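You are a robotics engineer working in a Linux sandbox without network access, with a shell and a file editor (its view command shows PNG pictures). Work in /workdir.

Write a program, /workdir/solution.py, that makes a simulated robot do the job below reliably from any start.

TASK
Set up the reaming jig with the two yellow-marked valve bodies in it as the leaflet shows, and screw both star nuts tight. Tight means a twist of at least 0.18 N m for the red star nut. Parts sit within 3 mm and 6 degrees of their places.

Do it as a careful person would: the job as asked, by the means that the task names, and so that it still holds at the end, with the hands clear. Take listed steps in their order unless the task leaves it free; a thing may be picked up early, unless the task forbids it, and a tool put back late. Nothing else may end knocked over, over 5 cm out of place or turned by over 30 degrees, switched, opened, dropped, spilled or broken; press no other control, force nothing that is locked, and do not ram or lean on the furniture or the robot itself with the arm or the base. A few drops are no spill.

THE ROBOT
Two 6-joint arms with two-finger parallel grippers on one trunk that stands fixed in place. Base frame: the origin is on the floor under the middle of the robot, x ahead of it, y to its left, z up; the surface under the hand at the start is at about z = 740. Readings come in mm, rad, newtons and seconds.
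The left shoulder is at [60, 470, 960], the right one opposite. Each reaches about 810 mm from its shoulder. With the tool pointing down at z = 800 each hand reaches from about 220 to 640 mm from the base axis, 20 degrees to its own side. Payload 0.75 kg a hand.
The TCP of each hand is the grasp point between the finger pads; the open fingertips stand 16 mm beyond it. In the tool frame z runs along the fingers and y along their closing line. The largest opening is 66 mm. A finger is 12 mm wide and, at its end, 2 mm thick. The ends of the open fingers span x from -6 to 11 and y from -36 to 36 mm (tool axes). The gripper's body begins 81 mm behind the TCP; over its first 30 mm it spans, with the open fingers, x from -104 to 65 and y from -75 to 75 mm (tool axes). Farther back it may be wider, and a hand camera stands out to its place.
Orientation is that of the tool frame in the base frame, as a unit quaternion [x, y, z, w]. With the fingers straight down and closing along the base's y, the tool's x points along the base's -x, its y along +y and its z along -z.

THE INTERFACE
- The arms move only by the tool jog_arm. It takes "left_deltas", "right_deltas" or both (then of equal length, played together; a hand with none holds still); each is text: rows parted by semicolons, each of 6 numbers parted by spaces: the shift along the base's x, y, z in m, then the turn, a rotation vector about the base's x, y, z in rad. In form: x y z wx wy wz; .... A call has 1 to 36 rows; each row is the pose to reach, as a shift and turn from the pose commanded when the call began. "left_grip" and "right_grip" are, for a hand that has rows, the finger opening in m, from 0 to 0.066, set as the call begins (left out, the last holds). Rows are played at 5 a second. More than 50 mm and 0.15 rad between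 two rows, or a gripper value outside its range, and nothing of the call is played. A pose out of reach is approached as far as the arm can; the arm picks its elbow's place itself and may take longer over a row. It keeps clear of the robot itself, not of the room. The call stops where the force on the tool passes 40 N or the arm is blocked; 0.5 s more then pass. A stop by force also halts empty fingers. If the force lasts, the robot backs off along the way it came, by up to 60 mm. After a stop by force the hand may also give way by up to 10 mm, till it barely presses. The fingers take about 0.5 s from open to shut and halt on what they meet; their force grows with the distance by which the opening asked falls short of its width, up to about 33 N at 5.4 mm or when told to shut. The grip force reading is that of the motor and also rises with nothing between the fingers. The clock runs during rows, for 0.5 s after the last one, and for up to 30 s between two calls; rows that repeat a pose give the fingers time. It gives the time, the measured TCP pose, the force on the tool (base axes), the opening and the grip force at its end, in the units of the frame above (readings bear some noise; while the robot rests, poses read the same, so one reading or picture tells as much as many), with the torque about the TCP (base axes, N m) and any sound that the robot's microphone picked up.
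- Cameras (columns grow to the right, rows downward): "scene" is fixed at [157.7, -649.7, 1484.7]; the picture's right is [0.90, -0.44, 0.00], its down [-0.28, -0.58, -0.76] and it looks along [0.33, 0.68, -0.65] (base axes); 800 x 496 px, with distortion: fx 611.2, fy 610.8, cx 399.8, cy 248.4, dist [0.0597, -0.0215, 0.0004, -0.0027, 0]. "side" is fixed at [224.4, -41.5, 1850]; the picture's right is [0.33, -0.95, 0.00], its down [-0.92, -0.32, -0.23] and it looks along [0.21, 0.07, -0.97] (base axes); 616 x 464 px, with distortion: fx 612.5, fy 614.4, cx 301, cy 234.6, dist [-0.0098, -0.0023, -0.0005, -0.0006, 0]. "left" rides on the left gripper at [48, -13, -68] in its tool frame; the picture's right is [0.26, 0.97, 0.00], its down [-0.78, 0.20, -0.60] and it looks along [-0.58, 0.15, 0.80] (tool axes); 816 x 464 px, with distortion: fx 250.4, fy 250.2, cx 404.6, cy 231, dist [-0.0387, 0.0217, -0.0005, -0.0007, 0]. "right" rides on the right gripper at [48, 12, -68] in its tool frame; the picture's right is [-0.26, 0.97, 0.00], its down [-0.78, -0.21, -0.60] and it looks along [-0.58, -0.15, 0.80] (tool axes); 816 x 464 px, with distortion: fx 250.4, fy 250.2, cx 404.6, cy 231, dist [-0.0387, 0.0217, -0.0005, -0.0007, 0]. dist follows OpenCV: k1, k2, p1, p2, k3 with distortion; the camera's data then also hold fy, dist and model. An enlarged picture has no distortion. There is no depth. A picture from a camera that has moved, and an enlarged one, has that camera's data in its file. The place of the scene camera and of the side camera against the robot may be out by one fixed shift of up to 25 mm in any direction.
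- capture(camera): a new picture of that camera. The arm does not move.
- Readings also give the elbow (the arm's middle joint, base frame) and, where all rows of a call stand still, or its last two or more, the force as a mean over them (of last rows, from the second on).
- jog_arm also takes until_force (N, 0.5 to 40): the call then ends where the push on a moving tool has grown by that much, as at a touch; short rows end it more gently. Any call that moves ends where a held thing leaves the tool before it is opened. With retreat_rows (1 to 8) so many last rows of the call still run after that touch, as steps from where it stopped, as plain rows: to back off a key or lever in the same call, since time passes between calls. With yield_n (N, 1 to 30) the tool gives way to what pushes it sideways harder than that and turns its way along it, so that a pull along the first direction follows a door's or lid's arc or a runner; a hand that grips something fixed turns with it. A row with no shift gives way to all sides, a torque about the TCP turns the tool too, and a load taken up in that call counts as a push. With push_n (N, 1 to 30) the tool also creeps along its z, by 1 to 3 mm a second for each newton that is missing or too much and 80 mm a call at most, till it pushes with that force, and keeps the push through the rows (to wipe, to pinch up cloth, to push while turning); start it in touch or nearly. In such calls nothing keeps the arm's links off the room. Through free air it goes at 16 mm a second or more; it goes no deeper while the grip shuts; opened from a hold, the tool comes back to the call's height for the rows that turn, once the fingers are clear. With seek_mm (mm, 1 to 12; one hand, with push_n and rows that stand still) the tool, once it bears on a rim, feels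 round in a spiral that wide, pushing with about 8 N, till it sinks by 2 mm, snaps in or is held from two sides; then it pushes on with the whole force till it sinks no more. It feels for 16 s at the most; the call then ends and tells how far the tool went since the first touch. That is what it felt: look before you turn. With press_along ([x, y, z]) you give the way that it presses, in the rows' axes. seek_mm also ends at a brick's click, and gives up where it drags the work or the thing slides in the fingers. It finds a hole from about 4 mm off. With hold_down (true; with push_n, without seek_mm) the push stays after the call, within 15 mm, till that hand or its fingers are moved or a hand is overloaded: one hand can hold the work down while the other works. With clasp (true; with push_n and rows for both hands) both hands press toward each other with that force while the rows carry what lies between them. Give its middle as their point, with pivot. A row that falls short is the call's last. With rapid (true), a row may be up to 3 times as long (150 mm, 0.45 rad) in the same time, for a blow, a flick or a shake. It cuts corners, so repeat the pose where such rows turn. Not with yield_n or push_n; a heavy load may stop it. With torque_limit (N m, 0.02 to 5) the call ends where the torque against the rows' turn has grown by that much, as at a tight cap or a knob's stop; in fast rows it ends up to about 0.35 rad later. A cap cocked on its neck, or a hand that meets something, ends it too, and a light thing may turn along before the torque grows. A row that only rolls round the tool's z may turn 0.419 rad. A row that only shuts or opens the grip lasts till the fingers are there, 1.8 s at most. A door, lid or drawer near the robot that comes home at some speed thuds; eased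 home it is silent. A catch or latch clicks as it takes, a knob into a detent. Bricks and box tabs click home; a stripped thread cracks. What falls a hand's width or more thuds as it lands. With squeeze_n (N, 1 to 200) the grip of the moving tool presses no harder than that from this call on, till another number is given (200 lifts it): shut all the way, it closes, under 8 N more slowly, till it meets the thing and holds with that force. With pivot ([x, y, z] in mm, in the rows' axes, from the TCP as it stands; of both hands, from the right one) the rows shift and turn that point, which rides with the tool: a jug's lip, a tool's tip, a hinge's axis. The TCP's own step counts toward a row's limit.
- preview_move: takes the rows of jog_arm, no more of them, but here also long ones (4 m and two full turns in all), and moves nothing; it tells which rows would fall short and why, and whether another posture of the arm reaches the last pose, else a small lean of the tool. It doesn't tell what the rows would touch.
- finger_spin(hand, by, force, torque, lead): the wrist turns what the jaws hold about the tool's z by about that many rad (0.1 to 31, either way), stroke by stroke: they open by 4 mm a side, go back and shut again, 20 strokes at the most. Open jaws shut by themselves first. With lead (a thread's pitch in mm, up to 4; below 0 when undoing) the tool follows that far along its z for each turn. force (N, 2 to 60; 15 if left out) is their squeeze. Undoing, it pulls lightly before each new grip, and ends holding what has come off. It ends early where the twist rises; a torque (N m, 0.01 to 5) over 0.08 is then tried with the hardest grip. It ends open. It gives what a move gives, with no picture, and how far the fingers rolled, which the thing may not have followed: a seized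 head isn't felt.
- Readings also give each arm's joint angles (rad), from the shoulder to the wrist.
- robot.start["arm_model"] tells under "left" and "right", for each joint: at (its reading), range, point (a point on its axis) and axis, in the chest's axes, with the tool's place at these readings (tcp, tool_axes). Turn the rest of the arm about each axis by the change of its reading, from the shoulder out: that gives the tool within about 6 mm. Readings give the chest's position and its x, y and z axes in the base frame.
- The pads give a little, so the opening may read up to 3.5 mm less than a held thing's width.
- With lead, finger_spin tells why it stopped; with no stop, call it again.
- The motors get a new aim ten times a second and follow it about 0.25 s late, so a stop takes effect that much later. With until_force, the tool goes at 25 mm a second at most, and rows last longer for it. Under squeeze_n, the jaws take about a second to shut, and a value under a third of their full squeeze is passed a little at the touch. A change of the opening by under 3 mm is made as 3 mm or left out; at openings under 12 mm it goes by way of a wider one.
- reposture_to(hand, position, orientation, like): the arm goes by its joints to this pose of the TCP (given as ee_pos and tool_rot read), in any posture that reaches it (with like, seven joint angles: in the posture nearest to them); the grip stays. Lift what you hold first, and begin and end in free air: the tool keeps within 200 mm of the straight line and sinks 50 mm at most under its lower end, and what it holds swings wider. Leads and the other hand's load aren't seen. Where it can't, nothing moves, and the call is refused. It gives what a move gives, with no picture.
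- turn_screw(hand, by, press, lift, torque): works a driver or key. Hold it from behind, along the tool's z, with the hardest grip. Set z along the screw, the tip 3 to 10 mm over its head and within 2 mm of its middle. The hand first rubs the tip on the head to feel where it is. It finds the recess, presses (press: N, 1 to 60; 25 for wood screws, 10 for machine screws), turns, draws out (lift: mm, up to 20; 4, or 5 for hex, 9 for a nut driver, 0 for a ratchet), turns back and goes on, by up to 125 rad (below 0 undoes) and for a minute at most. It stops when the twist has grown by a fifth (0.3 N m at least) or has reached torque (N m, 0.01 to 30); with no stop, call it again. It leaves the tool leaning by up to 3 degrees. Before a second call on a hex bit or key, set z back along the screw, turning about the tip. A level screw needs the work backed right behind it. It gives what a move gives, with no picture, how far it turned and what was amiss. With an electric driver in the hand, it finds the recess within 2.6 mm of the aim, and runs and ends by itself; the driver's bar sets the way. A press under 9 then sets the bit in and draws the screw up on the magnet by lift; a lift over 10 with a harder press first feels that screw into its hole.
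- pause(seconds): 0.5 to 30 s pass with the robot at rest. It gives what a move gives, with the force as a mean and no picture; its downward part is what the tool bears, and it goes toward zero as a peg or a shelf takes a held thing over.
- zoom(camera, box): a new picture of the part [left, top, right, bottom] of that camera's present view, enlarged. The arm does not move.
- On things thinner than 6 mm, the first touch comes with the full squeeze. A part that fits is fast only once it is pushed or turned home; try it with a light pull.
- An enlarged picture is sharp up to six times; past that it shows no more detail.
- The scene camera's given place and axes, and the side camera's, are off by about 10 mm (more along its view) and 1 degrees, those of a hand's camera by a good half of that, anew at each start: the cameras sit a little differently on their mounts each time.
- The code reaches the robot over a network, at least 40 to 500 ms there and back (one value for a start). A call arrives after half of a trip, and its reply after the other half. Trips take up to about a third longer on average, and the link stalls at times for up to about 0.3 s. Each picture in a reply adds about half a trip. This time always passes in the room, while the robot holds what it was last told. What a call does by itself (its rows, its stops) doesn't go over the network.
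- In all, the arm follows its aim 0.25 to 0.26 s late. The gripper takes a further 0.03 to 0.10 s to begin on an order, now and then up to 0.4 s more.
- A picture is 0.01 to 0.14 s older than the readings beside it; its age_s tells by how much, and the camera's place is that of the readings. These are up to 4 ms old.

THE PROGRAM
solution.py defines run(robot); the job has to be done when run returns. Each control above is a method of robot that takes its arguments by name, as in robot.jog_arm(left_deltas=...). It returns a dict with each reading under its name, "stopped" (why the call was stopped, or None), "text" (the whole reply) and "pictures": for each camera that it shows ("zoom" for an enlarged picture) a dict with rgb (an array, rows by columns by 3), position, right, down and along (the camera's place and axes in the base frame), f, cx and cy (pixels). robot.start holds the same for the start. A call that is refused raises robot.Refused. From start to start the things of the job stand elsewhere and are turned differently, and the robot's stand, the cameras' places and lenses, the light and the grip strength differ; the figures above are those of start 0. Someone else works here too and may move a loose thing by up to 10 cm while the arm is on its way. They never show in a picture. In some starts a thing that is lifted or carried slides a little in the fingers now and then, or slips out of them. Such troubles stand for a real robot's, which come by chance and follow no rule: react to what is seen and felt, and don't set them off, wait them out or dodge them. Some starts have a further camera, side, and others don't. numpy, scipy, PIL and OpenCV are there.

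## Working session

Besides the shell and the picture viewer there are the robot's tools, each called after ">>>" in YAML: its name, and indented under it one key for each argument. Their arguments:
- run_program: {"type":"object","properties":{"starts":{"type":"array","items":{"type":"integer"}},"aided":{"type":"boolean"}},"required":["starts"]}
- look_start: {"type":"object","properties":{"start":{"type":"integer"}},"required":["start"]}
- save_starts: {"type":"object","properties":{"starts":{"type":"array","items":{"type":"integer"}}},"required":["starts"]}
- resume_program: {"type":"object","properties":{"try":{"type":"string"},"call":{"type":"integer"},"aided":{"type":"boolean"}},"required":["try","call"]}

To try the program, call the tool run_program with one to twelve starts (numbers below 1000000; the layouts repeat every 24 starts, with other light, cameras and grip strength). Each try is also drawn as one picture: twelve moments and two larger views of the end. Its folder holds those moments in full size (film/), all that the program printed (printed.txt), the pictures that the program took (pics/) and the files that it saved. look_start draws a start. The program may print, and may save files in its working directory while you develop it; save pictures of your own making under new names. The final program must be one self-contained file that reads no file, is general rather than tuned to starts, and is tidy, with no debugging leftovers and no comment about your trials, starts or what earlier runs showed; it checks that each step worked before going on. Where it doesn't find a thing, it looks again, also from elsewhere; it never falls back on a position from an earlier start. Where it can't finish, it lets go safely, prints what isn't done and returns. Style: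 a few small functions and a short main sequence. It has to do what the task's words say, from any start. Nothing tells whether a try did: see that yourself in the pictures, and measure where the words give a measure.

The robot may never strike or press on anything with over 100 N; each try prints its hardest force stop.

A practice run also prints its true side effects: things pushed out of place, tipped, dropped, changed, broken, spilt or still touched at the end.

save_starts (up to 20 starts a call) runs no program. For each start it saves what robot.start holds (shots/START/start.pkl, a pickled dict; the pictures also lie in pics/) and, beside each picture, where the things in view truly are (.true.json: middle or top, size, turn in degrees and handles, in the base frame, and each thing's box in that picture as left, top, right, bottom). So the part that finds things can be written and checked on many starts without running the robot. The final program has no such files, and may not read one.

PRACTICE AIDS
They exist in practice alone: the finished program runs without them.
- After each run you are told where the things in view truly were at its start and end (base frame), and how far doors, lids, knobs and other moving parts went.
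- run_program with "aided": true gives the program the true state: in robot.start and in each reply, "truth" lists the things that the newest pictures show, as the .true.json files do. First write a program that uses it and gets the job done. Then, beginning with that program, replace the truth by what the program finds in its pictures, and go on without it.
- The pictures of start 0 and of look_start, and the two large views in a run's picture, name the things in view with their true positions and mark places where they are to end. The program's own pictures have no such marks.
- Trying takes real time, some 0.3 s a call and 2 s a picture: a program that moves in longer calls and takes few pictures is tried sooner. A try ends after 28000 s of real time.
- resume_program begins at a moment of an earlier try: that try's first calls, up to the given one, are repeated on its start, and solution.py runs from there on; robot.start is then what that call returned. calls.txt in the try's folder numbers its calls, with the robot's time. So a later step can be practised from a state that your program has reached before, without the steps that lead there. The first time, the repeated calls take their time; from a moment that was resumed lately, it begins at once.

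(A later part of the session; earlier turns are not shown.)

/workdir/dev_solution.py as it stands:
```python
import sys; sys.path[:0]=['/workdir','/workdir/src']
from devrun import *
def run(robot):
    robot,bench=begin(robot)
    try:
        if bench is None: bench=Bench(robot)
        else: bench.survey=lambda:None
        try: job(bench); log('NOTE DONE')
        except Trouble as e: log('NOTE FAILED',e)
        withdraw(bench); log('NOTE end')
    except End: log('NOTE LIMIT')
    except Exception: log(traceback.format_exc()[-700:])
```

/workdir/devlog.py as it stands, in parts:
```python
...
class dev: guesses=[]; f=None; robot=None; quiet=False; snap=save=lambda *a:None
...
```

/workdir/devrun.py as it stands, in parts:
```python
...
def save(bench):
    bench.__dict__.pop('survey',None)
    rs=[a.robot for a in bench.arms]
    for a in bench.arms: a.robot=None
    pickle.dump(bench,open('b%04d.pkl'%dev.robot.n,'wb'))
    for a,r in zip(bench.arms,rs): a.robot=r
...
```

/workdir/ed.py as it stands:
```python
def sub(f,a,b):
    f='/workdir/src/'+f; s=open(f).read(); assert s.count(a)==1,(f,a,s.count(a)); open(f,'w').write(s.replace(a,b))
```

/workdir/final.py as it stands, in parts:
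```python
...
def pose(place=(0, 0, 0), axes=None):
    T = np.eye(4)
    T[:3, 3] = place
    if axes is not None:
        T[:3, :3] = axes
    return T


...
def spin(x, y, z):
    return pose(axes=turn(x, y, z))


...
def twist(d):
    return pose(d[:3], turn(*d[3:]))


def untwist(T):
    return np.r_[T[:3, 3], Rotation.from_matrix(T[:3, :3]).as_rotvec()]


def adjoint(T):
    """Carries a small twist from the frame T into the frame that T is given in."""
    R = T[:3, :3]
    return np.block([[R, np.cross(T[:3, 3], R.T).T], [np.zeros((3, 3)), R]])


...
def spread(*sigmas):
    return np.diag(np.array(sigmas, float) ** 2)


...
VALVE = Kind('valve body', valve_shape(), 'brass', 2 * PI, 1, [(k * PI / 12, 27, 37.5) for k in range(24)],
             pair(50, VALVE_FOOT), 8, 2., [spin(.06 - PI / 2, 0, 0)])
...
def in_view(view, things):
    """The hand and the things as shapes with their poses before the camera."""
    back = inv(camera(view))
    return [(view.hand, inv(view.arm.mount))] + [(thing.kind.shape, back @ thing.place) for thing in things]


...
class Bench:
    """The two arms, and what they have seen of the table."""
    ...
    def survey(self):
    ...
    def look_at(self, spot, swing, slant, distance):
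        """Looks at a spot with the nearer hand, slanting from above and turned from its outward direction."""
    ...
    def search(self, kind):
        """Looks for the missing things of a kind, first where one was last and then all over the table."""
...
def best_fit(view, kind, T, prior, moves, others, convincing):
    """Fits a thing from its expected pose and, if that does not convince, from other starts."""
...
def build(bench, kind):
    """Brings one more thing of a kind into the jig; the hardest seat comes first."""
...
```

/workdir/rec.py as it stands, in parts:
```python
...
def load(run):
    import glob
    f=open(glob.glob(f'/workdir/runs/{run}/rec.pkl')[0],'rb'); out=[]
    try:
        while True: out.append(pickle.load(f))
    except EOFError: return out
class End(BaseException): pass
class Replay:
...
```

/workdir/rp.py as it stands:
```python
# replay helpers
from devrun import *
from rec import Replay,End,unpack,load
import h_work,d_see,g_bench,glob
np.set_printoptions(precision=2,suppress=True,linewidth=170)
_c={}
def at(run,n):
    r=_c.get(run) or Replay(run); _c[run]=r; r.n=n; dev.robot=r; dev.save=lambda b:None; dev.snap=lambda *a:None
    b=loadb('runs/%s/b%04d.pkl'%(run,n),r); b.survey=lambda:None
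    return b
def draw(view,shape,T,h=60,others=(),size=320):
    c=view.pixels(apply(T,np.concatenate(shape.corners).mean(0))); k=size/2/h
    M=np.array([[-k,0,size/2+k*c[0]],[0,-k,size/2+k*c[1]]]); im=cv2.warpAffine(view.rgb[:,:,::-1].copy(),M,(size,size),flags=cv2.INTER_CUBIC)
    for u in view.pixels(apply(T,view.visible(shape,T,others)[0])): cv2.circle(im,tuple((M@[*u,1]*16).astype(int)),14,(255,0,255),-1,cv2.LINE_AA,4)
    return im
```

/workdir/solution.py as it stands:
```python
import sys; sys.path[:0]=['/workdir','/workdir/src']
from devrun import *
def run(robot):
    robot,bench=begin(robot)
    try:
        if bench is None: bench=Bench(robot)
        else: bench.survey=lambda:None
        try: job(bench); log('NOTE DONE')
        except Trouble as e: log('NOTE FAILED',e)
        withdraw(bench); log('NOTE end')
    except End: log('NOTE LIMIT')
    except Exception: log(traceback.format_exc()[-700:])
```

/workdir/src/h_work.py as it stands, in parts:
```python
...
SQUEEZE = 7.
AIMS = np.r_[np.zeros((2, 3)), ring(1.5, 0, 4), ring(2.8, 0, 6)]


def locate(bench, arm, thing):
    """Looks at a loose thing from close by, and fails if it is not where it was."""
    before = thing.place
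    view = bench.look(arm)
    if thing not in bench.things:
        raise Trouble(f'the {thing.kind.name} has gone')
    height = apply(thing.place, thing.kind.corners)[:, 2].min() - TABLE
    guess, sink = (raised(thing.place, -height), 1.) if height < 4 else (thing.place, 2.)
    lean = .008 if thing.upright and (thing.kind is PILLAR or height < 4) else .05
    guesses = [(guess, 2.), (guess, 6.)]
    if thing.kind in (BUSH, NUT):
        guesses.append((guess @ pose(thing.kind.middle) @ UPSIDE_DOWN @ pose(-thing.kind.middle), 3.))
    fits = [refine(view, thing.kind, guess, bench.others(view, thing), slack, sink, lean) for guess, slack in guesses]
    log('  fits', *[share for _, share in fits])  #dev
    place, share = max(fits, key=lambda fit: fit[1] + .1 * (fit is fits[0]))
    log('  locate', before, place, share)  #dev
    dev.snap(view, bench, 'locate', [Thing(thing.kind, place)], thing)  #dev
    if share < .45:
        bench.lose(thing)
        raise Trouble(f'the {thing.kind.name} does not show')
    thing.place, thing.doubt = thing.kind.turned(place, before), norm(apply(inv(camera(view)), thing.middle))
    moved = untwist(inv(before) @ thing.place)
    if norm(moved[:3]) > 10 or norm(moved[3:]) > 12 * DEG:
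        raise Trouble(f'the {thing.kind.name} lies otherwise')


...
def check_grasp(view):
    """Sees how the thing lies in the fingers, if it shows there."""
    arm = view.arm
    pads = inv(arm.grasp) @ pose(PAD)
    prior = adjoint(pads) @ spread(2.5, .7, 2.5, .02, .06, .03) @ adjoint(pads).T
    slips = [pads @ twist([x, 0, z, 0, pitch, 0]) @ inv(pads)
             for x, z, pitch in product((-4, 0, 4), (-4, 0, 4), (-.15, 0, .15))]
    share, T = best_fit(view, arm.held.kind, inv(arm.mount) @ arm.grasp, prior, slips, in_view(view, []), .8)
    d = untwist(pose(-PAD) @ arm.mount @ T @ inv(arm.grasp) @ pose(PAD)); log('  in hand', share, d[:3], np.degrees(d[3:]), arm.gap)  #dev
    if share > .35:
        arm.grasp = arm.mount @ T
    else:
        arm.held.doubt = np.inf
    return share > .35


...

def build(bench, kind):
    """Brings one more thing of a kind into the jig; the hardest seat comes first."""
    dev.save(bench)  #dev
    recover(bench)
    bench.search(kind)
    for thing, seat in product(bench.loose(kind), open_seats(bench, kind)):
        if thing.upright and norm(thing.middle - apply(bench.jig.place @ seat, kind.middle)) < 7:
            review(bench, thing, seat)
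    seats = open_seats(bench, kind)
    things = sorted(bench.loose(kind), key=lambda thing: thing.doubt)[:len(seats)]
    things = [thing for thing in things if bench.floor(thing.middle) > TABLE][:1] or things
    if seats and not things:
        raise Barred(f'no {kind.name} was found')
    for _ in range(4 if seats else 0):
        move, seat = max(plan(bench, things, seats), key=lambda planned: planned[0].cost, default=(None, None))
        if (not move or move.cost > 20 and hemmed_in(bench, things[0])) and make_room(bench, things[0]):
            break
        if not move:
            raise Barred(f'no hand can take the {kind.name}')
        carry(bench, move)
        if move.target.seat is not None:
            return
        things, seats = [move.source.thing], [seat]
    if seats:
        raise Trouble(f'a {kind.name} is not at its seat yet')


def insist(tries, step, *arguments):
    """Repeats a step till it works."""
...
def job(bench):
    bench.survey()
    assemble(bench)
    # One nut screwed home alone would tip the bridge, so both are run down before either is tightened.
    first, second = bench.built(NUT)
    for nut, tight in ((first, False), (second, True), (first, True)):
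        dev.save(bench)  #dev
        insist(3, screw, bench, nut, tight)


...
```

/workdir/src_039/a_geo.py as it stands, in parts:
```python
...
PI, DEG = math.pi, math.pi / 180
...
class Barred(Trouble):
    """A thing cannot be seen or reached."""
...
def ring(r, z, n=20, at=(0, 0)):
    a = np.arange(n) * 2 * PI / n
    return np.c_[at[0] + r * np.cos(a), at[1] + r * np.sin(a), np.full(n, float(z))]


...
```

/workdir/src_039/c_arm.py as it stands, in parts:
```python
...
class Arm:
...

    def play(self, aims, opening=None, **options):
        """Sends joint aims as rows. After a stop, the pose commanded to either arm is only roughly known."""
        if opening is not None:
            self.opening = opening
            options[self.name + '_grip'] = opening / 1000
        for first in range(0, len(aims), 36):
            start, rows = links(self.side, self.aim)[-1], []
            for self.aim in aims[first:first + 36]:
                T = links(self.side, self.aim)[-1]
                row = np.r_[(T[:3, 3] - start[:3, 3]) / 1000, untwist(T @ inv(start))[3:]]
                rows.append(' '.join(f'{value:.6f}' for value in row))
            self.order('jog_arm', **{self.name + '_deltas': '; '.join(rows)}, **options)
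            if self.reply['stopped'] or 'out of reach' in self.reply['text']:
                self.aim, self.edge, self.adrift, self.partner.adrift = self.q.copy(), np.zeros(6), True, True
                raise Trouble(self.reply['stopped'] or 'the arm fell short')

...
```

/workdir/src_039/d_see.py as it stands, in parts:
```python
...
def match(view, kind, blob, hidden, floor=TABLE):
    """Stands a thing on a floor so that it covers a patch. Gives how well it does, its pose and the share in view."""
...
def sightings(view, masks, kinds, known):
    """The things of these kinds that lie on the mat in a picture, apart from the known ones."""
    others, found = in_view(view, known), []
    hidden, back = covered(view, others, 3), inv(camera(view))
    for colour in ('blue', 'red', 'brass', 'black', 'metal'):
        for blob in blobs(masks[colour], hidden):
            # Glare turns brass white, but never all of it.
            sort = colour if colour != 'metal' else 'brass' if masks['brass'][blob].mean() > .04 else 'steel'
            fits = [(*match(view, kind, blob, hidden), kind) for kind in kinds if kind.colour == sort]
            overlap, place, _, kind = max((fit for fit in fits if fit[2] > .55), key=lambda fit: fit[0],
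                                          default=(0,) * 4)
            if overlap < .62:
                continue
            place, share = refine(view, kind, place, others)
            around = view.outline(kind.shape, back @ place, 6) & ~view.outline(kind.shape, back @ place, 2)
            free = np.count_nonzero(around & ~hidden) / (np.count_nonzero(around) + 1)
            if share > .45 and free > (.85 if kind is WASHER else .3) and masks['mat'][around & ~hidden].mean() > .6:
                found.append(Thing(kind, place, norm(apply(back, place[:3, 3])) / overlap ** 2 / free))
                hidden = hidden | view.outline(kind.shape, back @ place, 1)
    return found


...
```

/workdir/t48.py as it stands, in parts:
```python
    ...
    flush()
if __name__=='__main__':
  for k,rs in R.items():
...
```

View /workdir/view/a.png

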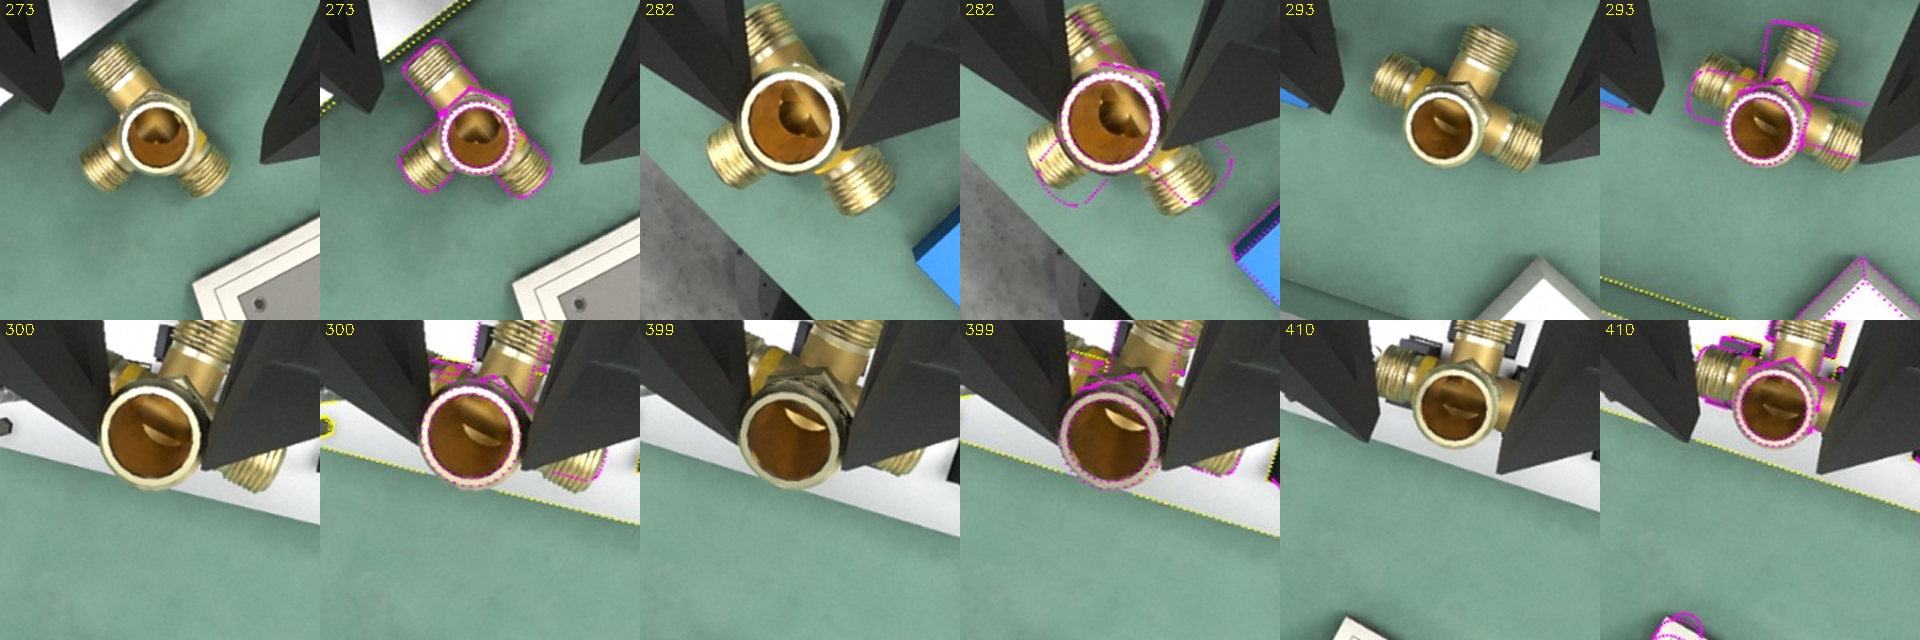

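```bash
cd /workdir; cat > t50.py <<'E'
# in-hand valve fit with and without a turn about its own axis
from rp import *
import re,sys
dev.quiet=True
old=h_work.check_grasp
def one(a):
    run,n=a; out=[]
    try:
        b=at(run,n)
        def cg(view):
            arm=view.arm
            if arm.held.kind is VALVE:
                pads = inv(arm.grasp) @ pose(PAD)
                prior = adjoint(pads) @ spread(2.5, .7, 2.5, .02, .06, .03) @ adjoint(pads).T
                slips = [pads @ twist([x, 0, z, 0, pitch, 0]) @ inv(pads) for x, z, pitch in product((-4, 0, 4), (-4, 0, 4), (-.15, 0, .15))]
                T0=inv(arm.mount) @ arm.grasp; o=in_view(view,[])
                s0,A=best_fit(view,VALVE,T0,prior,slips,o,.8)
                s1,B=best_fit(view,VALVE,T0,prior+spread(0,0,0,0,0,.1),slips+[spin(0,0,y) for y in (-.24,-.12,.12,.24)],o,.8)
                d=untwist(inv(A)@B)
                out.append('%d: %.2f>%.2f yaw %.1f tilt %.1f d %.1f'%(dev.robot.n,s0,s1,np.degrees(d[5]),np.degrees(norm(d[3:5])),norm(d[:3])))
                if len(out)>=3: raise End()
            return old(view)
        h_work.check_grasp=cg
        try: build(b,VALVE)
        except (End,Trouble): pass
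    except Exception as e: out.append(repr(e))
    print(run,'; '.join(out),flush=True)
if __name__=='__main__':
    jobs=[]
    for f in sorted(glob.glob('runs/041_*/log.txt'))+['runs/040_start215/log.txt','runs/040_start222/log.txt','runs/040_start220/log.txt']:
        run=f.split('/')[1]; bs={int(x[-8:-4]) for x in glob.glob('runs/%s/b*.pkl'%run)}
        ns=[int(l.split()[0]) for l in open(f) if 'MOVE valve' in l]
        jobs+=[(run,n) for n in ns if n in bs][:2]
    jobs=[('041_start224',239)]+jobs
    from multiprocessing import Pool
    with Pool(2,maxtasksperchild=1) as p: p.map(one,jobs,1)
E
time OMP_NUM_THREADS=1 timeout 280 python t50.py
```

```text
041_start224 
041_start173 
041_start173 481: 0.82>0.82 yaw -0.1 tilt 0.1 d 0.0
041_start183 357: 0.92>0.92 yaw -0.1 tilt 0.0 d 0.0
041_start183 382: 0.88>0.88 yaw -0.0 tilt 0.0 d 0.0
041_start189 370: 0.95>0.95 yaw 0.0 tilt 0.0 d 0.0
041_start189 394: 0.88>0.89 yaw 0.2 tilt 0.1 d 0.1; 400: 0.90>0.89 yaw 0.0 tilt 0.0 d 0.0; 417: 0.84>0.85 yaw -0.0 tilt 0.0 d 0.0
041_start223 393: 0.82>0.82 yaw -0.0 tilt 0.0 d 0.0
041_start223 417: 0.86>0.86 yaw 0.0 tilt 0.0 d 0.0
041_start224 300: 0.76>0.88 yaw -12.6 tilt 3.6 d 3.4; 314: 0.78>0.89 yaw -10.6 tilt 6.1 d 5.6; 324: 0.77>0.87 yaw -9.8 tilt 7.2 d 6.4
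041_start224 426: 0.62>0.63 yaw -3.7 tilt 3.1 d 2.7; 449: 0.91>0.91 yaw -0.1 tilt 0.0 d 0.0
041_start229 354: 0.95>0.95 yaw -0.0 tilt 0.0 d 0.0
041_start231 425: 0.90>0.90 yaw 0.0 tilt 0.0 d 0.0
041_start229 376: 0.82>0.82 yaw -0.0 tilt 0.0 d 0.0
041_start231 
041_start236 242: 0.85>0.86 yaw 0.0 tilt 0.0 d 0.0; 261: 0.75>0.76 yaw -0.2 tilt 0.1 d 0.0
041_start236 285: 0.87>0.86 yaw -0.0 tilt 0.0 d 0.0; 308: 0.77>0.77 yaw -0.1 tilt 0.0 d 0.0
041_start245 361: 0.92>0.92 yaw 0.0 tilt 0.0 d 0.0
041_start245 383: 0.74>0.74 yaw 0.0 tilt 0.0 d 0.0
041_start247 411: 0.89>0.89 yaw 0.0 tilt 0.0 d 0.0
041_start255 368: 0.92>0.92 yaw 0.0 tilt 0.0 d 0.0
041_start247 433: 0.96>0.96 yaw -0.0 tilt 0.0 d 0.0
041_start255 393: 0.83>0.83 yaw 0.0 tilt 0.0 d 0.0
041_start260 303: 0.80>0.81 yaw -0.1 tilt 0.1 d 0.1; 321: 0.76>0.76 yaw -0.2 tilt 0.2 d 0.2
041_start260 346: 0.82>0.82 yaw -0.1 tilt 0.0 d 0.0; 369: 0.75>0.76 yaw 0.1 tilt 0.1 d 0.1
040_start215 246: 0.92>0.92 yaw 0.0 tilt 0.0 d 0.0
040_start215 272: 0.73>0.88 yaw 14.9 tilt 0.5 d 0.5; 279: 0.76>0.89 yaw 14.1 tilt 4.2 d 3.7; 286: 0.75>0.83 yaw 12.0 tilt 2.6 d 2.2
040_start222 278: 0.75>0.76 yaw 0.0 tilt 0.0 d 0.0; 283: 0.78>0.78 yaw -0.0 tilt 0.0 d 0.0; 288: 0.79>0.80 yaw -0.0 tilt 0.1 d 0.0
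040_start222 355: 0.90>0.90 yaw -0.0 tilt 0.0 d 0.0; KeyError('right')
040_start220 
040_start220 342: 0.62>0.90 yaw 12.1 tilt 2.4 d 2.2; 349: 0.66>0.84 yaw 8.2 tilt 3.7 d 3.2; 360: 0.69>0.81 yaw 2.7 tilt 2.9 d 2.5
real	1m52.983s
user	3m31.715s
sys	0m4.417s
```

```bash
cd /workdir; python - <<'E'
from rec import load
import numpy as np
for run in ('041_start245','041_start183','041_start260'):
    L=load(run); print(run)
    for n in range(len(L)-135,len(L)-1):
        name,k,r=L[n]
        if name!='jog_arm': continue
        h='left' if 'left_deltas' in k else 'right'
        if k.get(h+'_grip')==.046 and L[n-1][0]=='jog_arm' and L[n+1][0]=='jog_arm' and L[n-1][2][h+'_finger_gap']<37:
            j=lambda m:L[m][2][h+'_joint angles'][6]
            print(n,h,'twist %.2f'%L[n-1][2][h+'_wrist_torque'][2],'q6 before %.3f open %.3f back %.3f'%(j(n-1),j(n),j(n+1)))
E
```

```text
041_start245
699 right twist 0.04 q6 before 2.831 open 2.831 back -0.986
705 right twist 0.01 q6 before 2.829 open 2.829 back -0.984
711 right twist 0.04 q6 before 2.834 open 2.836 back -0.990
717 right twist 0.05 q6 before 2.834 open 2.834 back -0.981
739 right twist 0.02 q6 before 2.838 open 2.838 back -0.979
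759 right twist 0.04 q6 before 2.833 open 2.833 back -0.983
774 right twist 0.34 q6 before 1.580 open 1.581 back -0.986
783 right twist 0.34 q6 before -0.504 open -0.504 back -0.981
804 left twist 0.18 q6 before -1.312 open -1.312 back 1.309
816 left twist 0.72 q6 before -1.267 open -1.321 back 1.309
822 left twist 0.61 q6 before 0.881 open 0.838 back 1.306
041_start183
717 right twist 0.03 q6 before 2.691 open 2.697 back -1.126
722 right twist 0.08 q6 before 2.690 open 2.698 back -1.131
727 right twist 0.02 q6 before 2.690 open 2.695 back -1.129
747 right twist 0.01 q6 before 2.690 open 2.697 back -1.122
767 right twist 0.04 q6 before 2.690 open 2.697 back -1.122
784 right twist 0.37 q6 before 1.955 open 1.995 back -1.124
791 right twist 0.34 q6 before -0.918 open -0.869 back -1.133
813 left twist 0.14 q6 before -1.073 open -1.082 back 1.182
825 left twist 0.27 q6 before -1.061 open -1.082 back 1.182
834 left twist 0.51 q6 before 0.665 open 0.618 back 1.185
842 left twist 0.56 q6 before 0.667 open 0.618 back 1.185
041_start260
797 left twist 0.07 q6 before -1.107 open -1.105 back 1.155
809 left twist 0.06 q6 before -1.115 open -1.112 back 1.155
823 left twist 0.02 q6 before -1.107 open -1.103 back 1.155
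837 left twist 0.08 q6 before -1.098 open -1.105 back 1.154
850 left twist 0.07 q6 before -1.107 open -1.108 back 1.161
862 left twist 0.23 q6 before -1.089 open -1.103 back 1.154
871 left twist 0.35 q6 before -0.431 open -0.452 back 1.162
876 left twist 0.35 q6 before 0.927 open 0.906 back 1.157
904 left twist 0.26 q6 before -2.780 open -2.808 back 1.019
912 left twist 0.53 q6 before 0.571 open 0.511 back 1.028
917 left twist 0.38 q6 before 0.810 open 0.766 back 1.025
```

```bash
cd /workdir; python - <<'E'
from rec import load
for run,n in (('031_start2',79),('037_start146',905),('036_start125',800)):
    try:
        L=load(run); print([l for l in L[n][2]['text'].split('\n') if 'reach' in l])
    except Exception as e: print(run,e)
E
head -20 src/a_geo.py; cat ed.py; cat build.py | head -40
```

```text
["left hand out of reach, approached as far as the arm can: row 1 (row 1: the arm would meet the robot's body; short by 24.0 mm and 0.017 rad)"]
["left hand out of reach, approached as far as the arm can: row 1 (row 1: the arm would meet the robot's body; short by 10.0 mm and 0.0 rad)"]
["right hand out of reach, approached as far as the arm can: row 1 (row 1: the arm can't take that pose from this posture; short by 0.0 mm and 0.052 rad)"]
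"""Sets up the reaming jig with two valve bodies, as its leaflet shows. Units: mm, rad, N."""
import math
from collections import namedtuple
from contextlib import suppress
from functools import cached_property, lru_cache
from itertools import product

import cv2
import numpy as np
from numpy.linalg import inv, norm
from scipy.optimize import least_squares
from scipy.spatial import ConvexHull
from scipy.spatial.transform import Rotation

from devlog import log, dev  #dev
PI, DEG = math.pi, math.pi / 180


class Trouble(Exception):
    """A step did not work."""
def sub(f,a,b):
    f='/workdir/src/'+f; s=open(f).read(); assert s.count(a)==1,(f,a,s.count(a)); open(f,'w').write(s.replace(a,b))
import re
out=[]
for f in 'a_geo b_models c_arm d_see f_plan g_bench h_work'.split():
    for l in open('/workdir/src/%s.py'%f):
        if l.rstrip().endswith('#dev'): continue
        out.append(l)
s=''.join(out)
s=re.sub(r'\n{4,}','\n\n\n',s)
open('/workdir/final.py','w').write(s); print(len(s.splitlines()),'lines'); compile(s,'final','exec')
```

```bash
cd /workdir; cp -r src src_041; python - <<'E'
from ed import sub
sub('a_geo.py','import math\n','import math\nimport re\n')
sub('c_arm.py',"""            if self.reply['stopped'] or 'out of reach' in self.reply['text']:
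""","""            if self.reply['stopped'] or self.fell_short():
""")
sub('c_arm.py','''    def play(self, aims, opening=None, **options):
''','''    def fell_short(self):
        """Whether rows were out of reach, other than a first row by a slight turn, as after a hard twist."""
        text = self.reply['text']
        return 'out of reach' in text and not re.search(r'can: row 1 \\([^)]* 0\\.0 mm and 0\\.0\\d+ rad', text)

    def play(self, aims, opening=None, **options):
''')
sub('d_see.py',"""            fits = [(*match(view, kind, blob, hidden), kind) for kind in kinds if kind.colour == sort]
""","""            # A pale patch at the picture's border may be the corner of something large.
            if sort == 'steel' and (blob[[0, -1]].any() or blob[:, [0, -1]].any()):
                continue
            fits = [(*match(view, kind, blob, hidden), kind) for kind in kinds if kind.colour == sort]
""")
sub('h_work.py',"""    guesses = [(guess, 2.), (guess, 6.)]
""","""    guesses = [(guess, 2.), (guess, 6.)] + [(guess @ roll, 2.) for roll in ROLLS if thing.kind is VALVE]
""")
sub('h_work.py',"""AIMS = np.r_[np.zeros((2, 3)), ring(1.5, 0, 4), ring(2.8, 0, 6)]
""","""AIMS = np.r_[np.zeros((2, 3)), ring(1.5, 0, 4), ring(2.8, 0, 6)]
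# A valve body is held by its round neck and may turn about it.
ROLLS = [spin(0, 0, yaw) for yaw in (-.36, -.24, -.12, .12, .24, .36)]
""")
sub('h_work.py',"""    share, T = best_fit(view, arm.held.kind, inv(arm.mount) @ arm.grasp, prior, slips, in_view(view, []), .8)
""","""    if arm.held.kind is VALVE:
        prior, slips = prior + spread(0, 0, 0, 0, 0, .1), slips + ROLLS
    share, T = best_fit(view, arm.held.kind, inv(arm.mount) @ arm.grasp, prior, slips, in_view(view, []), .8)
""")
sub('h_work.py',"""        if not move:
            raise Barred(f'no hand can take the {kind.name}')
""","""        if not move:
            question(bench, things[0])
            raise Barred(f'no hand can take the {kind.name}')
""")
sub('h_work.py','''def build(bench, kind):
''','''def question(bench, thing):
    """Looks again at a thing that no hand can take, and puts it last among its kind."""
    with suppress(Trouble):
        locate(bench, bench.look_at(thing.middle, 0, 25 * DEG, 200).arm, thing)
    thing.doubt *= 10


def build(bench, kind):
''')
sub('h_work.py',"""    for nut, tight in ((first, False), (second, True), (first, True)):
        dev.save(bench)  #dev
        insist(3, screw, bench, nut, tight)
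""","""    for nut, tight in ((first, False), (second, True), (first, True)):
        dev.save(bench)  #dev
        insist(4, screw, bench, nut, tight)
""")
E
python - <<'E'
import re
from rec import load
for run,n in (('031_start2',79),('037_start146',905),('036_start125',800),('041_start247',940),('041_start173',981)):
    t=load(run)[n][2]['text']; print('out of reach' in t and not re.search(r'can: row 1 \([^)]* 0\.0 mm and 0\.0\d+ rad', t))
E
grep -n "fell_short" -A4 src/c_arm.py | head; python build.py; cat t_see.py | head -30; grep -c "" t44.py; head -3 t4[0-7].py | grep "#"
```

```text
True
True
False
False
False
129:    def fell_short(self):
130-        """Whether rows were out of reach, other than a first row by a slight turn, as after a hard twist."""
131-        text = self.reply['text']
132-        return 'out of reach' in text and not re.search(r'can: row 1 \([^)]* 0\.0 mm and 0\.0\d+ rad', text)
133-
--
146:            if self.reply['stopped'] or self.fell_short():
147-                self.aim, self.edge, self.adrift, self.partner.adrift = self.q.copy(), np.zeros(6), True, True
148-                raise Trouble(self.reply['stopped'] or 'the arm fell short')
149-
2000 lines
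import sys,time,pickle; sys.path[:0]=['/workdir','/workdir/src']
from d_see import *
from rec import *
from mm import tile
np.set_printoptions(precision=2,suppress=True,linewidth=200)
LAY=pickle.load(open('layouts.pkl','rb'))
def getviews(run):
    log=load(run); R=Replay(run); arms={h:Arm(R,h) for h in SIDES}; V={h:[] for h in SIDES}; last=None
    for n,k,r in log:
        if n=='capture':
            a=arms[k['camera']]; a.read(last); v=View(unpack(r)['pictures'][a.name]); v.arm,v.q,v.hand=a,a.q,finger_shape(round(a.gap,1)); V[a.name].append(v)
        else: last=r
    return arms,V
def show(v,things):
    im=v.rgb[:,:,::-1].copy()
    for t in things:
        T=inv(camera(v))@t.place; P,_=v.visible(t.kind.shape,T,in_view(v,[]))
        for u in v.pixels(apply(T,P)): cv2.circle(im,(int(u[0]*16),int(u[1]*16)),6,(255,0,255),-1,cv2.LINE_AA,4)
    return im[::-1,::-1]
def classes(v):
    m=colours(v); im=np.zeros_like(v.rgb)+90
    for k,c in(('mat',(0,90,0)),('steel',(230,230,230)),('black',(0,0,0)),('brass',(0,200,255)),('red',(0,0,255)),('blue',(255,0,0))): im[m[k]]=c
    im[m['steel']&m['black']]=120; im[covered(v,in_view(v,[]),3)]=(70,0,70); return im[::-1,::-1]
if __name__=='__main__':
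  for run in sys.argv[1:]:
    arms,V=getviews(run); jig=None; t0=time.time()
    for h,a in arms.items():
        a.mount=find_mount(V[h]); t1=time.time(); v,T=find_jig(V[h]); t2=time.time()
        if jig is None: J=camera(v)@T; jig=flat(J[0,3],J[1,3],TABLE+PLATE,math.atan2(J[1,0],J[0,0])); print('jig',untwist(jig),LAY[int(run.split('start')[1])%24]['jig'][:2,3])
        calibrate(v,jig,JIG.shape,in_view(v,[]),(4,2),T); out=[]
12
# strangers in recorded pictures: run bcall kind calls...
# offline continuation of planning from a saved bench: t45.py run:bcall ...
# which moved places cannot be taken from (bare jig)?  writes moved.pkl
```

```bash
cd /workdir; cat > t51.py <<'E'
# survey replay: counts of things found, against the saved bench
from rp import *
from collections import Counter
dev.quiet=True
def one(run):
    r=Replay(run); dev.robot=r; dev.save=lambda b:None; dev.snap=lambda *a:None
    b=Bench(r); b.search=lambda k:None; b.survey()
    c=Counter(t.kind.name.split()[-1] for t in b.things)
    want=dict(block=6,pillar=2,rack=1,body=2,plate=1,bush=2,washer=2,nut=2)
    old=Counter(l.split('<')[0].split()[-1] for l in open('runs/%s/log.txt'%run) if ' new ' in l and int(l.split()[0])==r.n)
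    print(run,r.n,'now',{k:c[k] for k in want if c[k]!=want[k]},'old new-events',{k:old[k] for k in want if old[k]!=want[k]},flush=True)
if __name__=='__main__':
    from multiprocessing import Pool
    runs=[f.split('/')[1] for f in sorted(glob.glob('runs/04[01]_*/log.txt'))]
    with Pool(2,maxtasksperchild=1) as p: p.map(one,runs,1)
E
time OMP_NUM_THREADS=1 timeout 270 python t51.py
```

```text
040_start213 32 now {} old new-events {}
040_start212 32 now {} old new-events {}
040_start214 32 now {} old new-events {}
040_start215 32 now {} old new-events {}
040_start216 32 now {} old new-events {}
040_start217 32 now {} old new-events {'bush': 3}
040_start218 32 now {} old new-events {'washer': 3}
040_start219 32 now {} old new-events {}
040_start221 32 now {} old new-events {'bush': 3}
040_start220 32 now {} old new-events {}
040_start222 32 now {} old new-events {}
040_start223 32 now {} old new-events {'bush': 3}
041_start173 32 now {} old new-events {}
041_start183 32 now {} old new-events {}
041_start189 32 now {} old new-events {}
041_start223 32 now {} old new-events {}
041_start224 32 now {} old new-events {'washer': 3}
041_start229 32 now {} old new-events {}
041_start231 32 now {} old new-events {}
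041_start236 32 now {} old new-events {}
041_start245 32 now {} old new-events {}
041_start247 32 now {} old new-events {}
real	4m30.021s
user	8m5.869s
sys	0m9.170s
```

```bash
cd /workdir; cmp solution.py dev_solution.py && echo same; df -h /workdir | tail -1
```

```text
same
/dev/vda        252G   16G   66G  19% /
```

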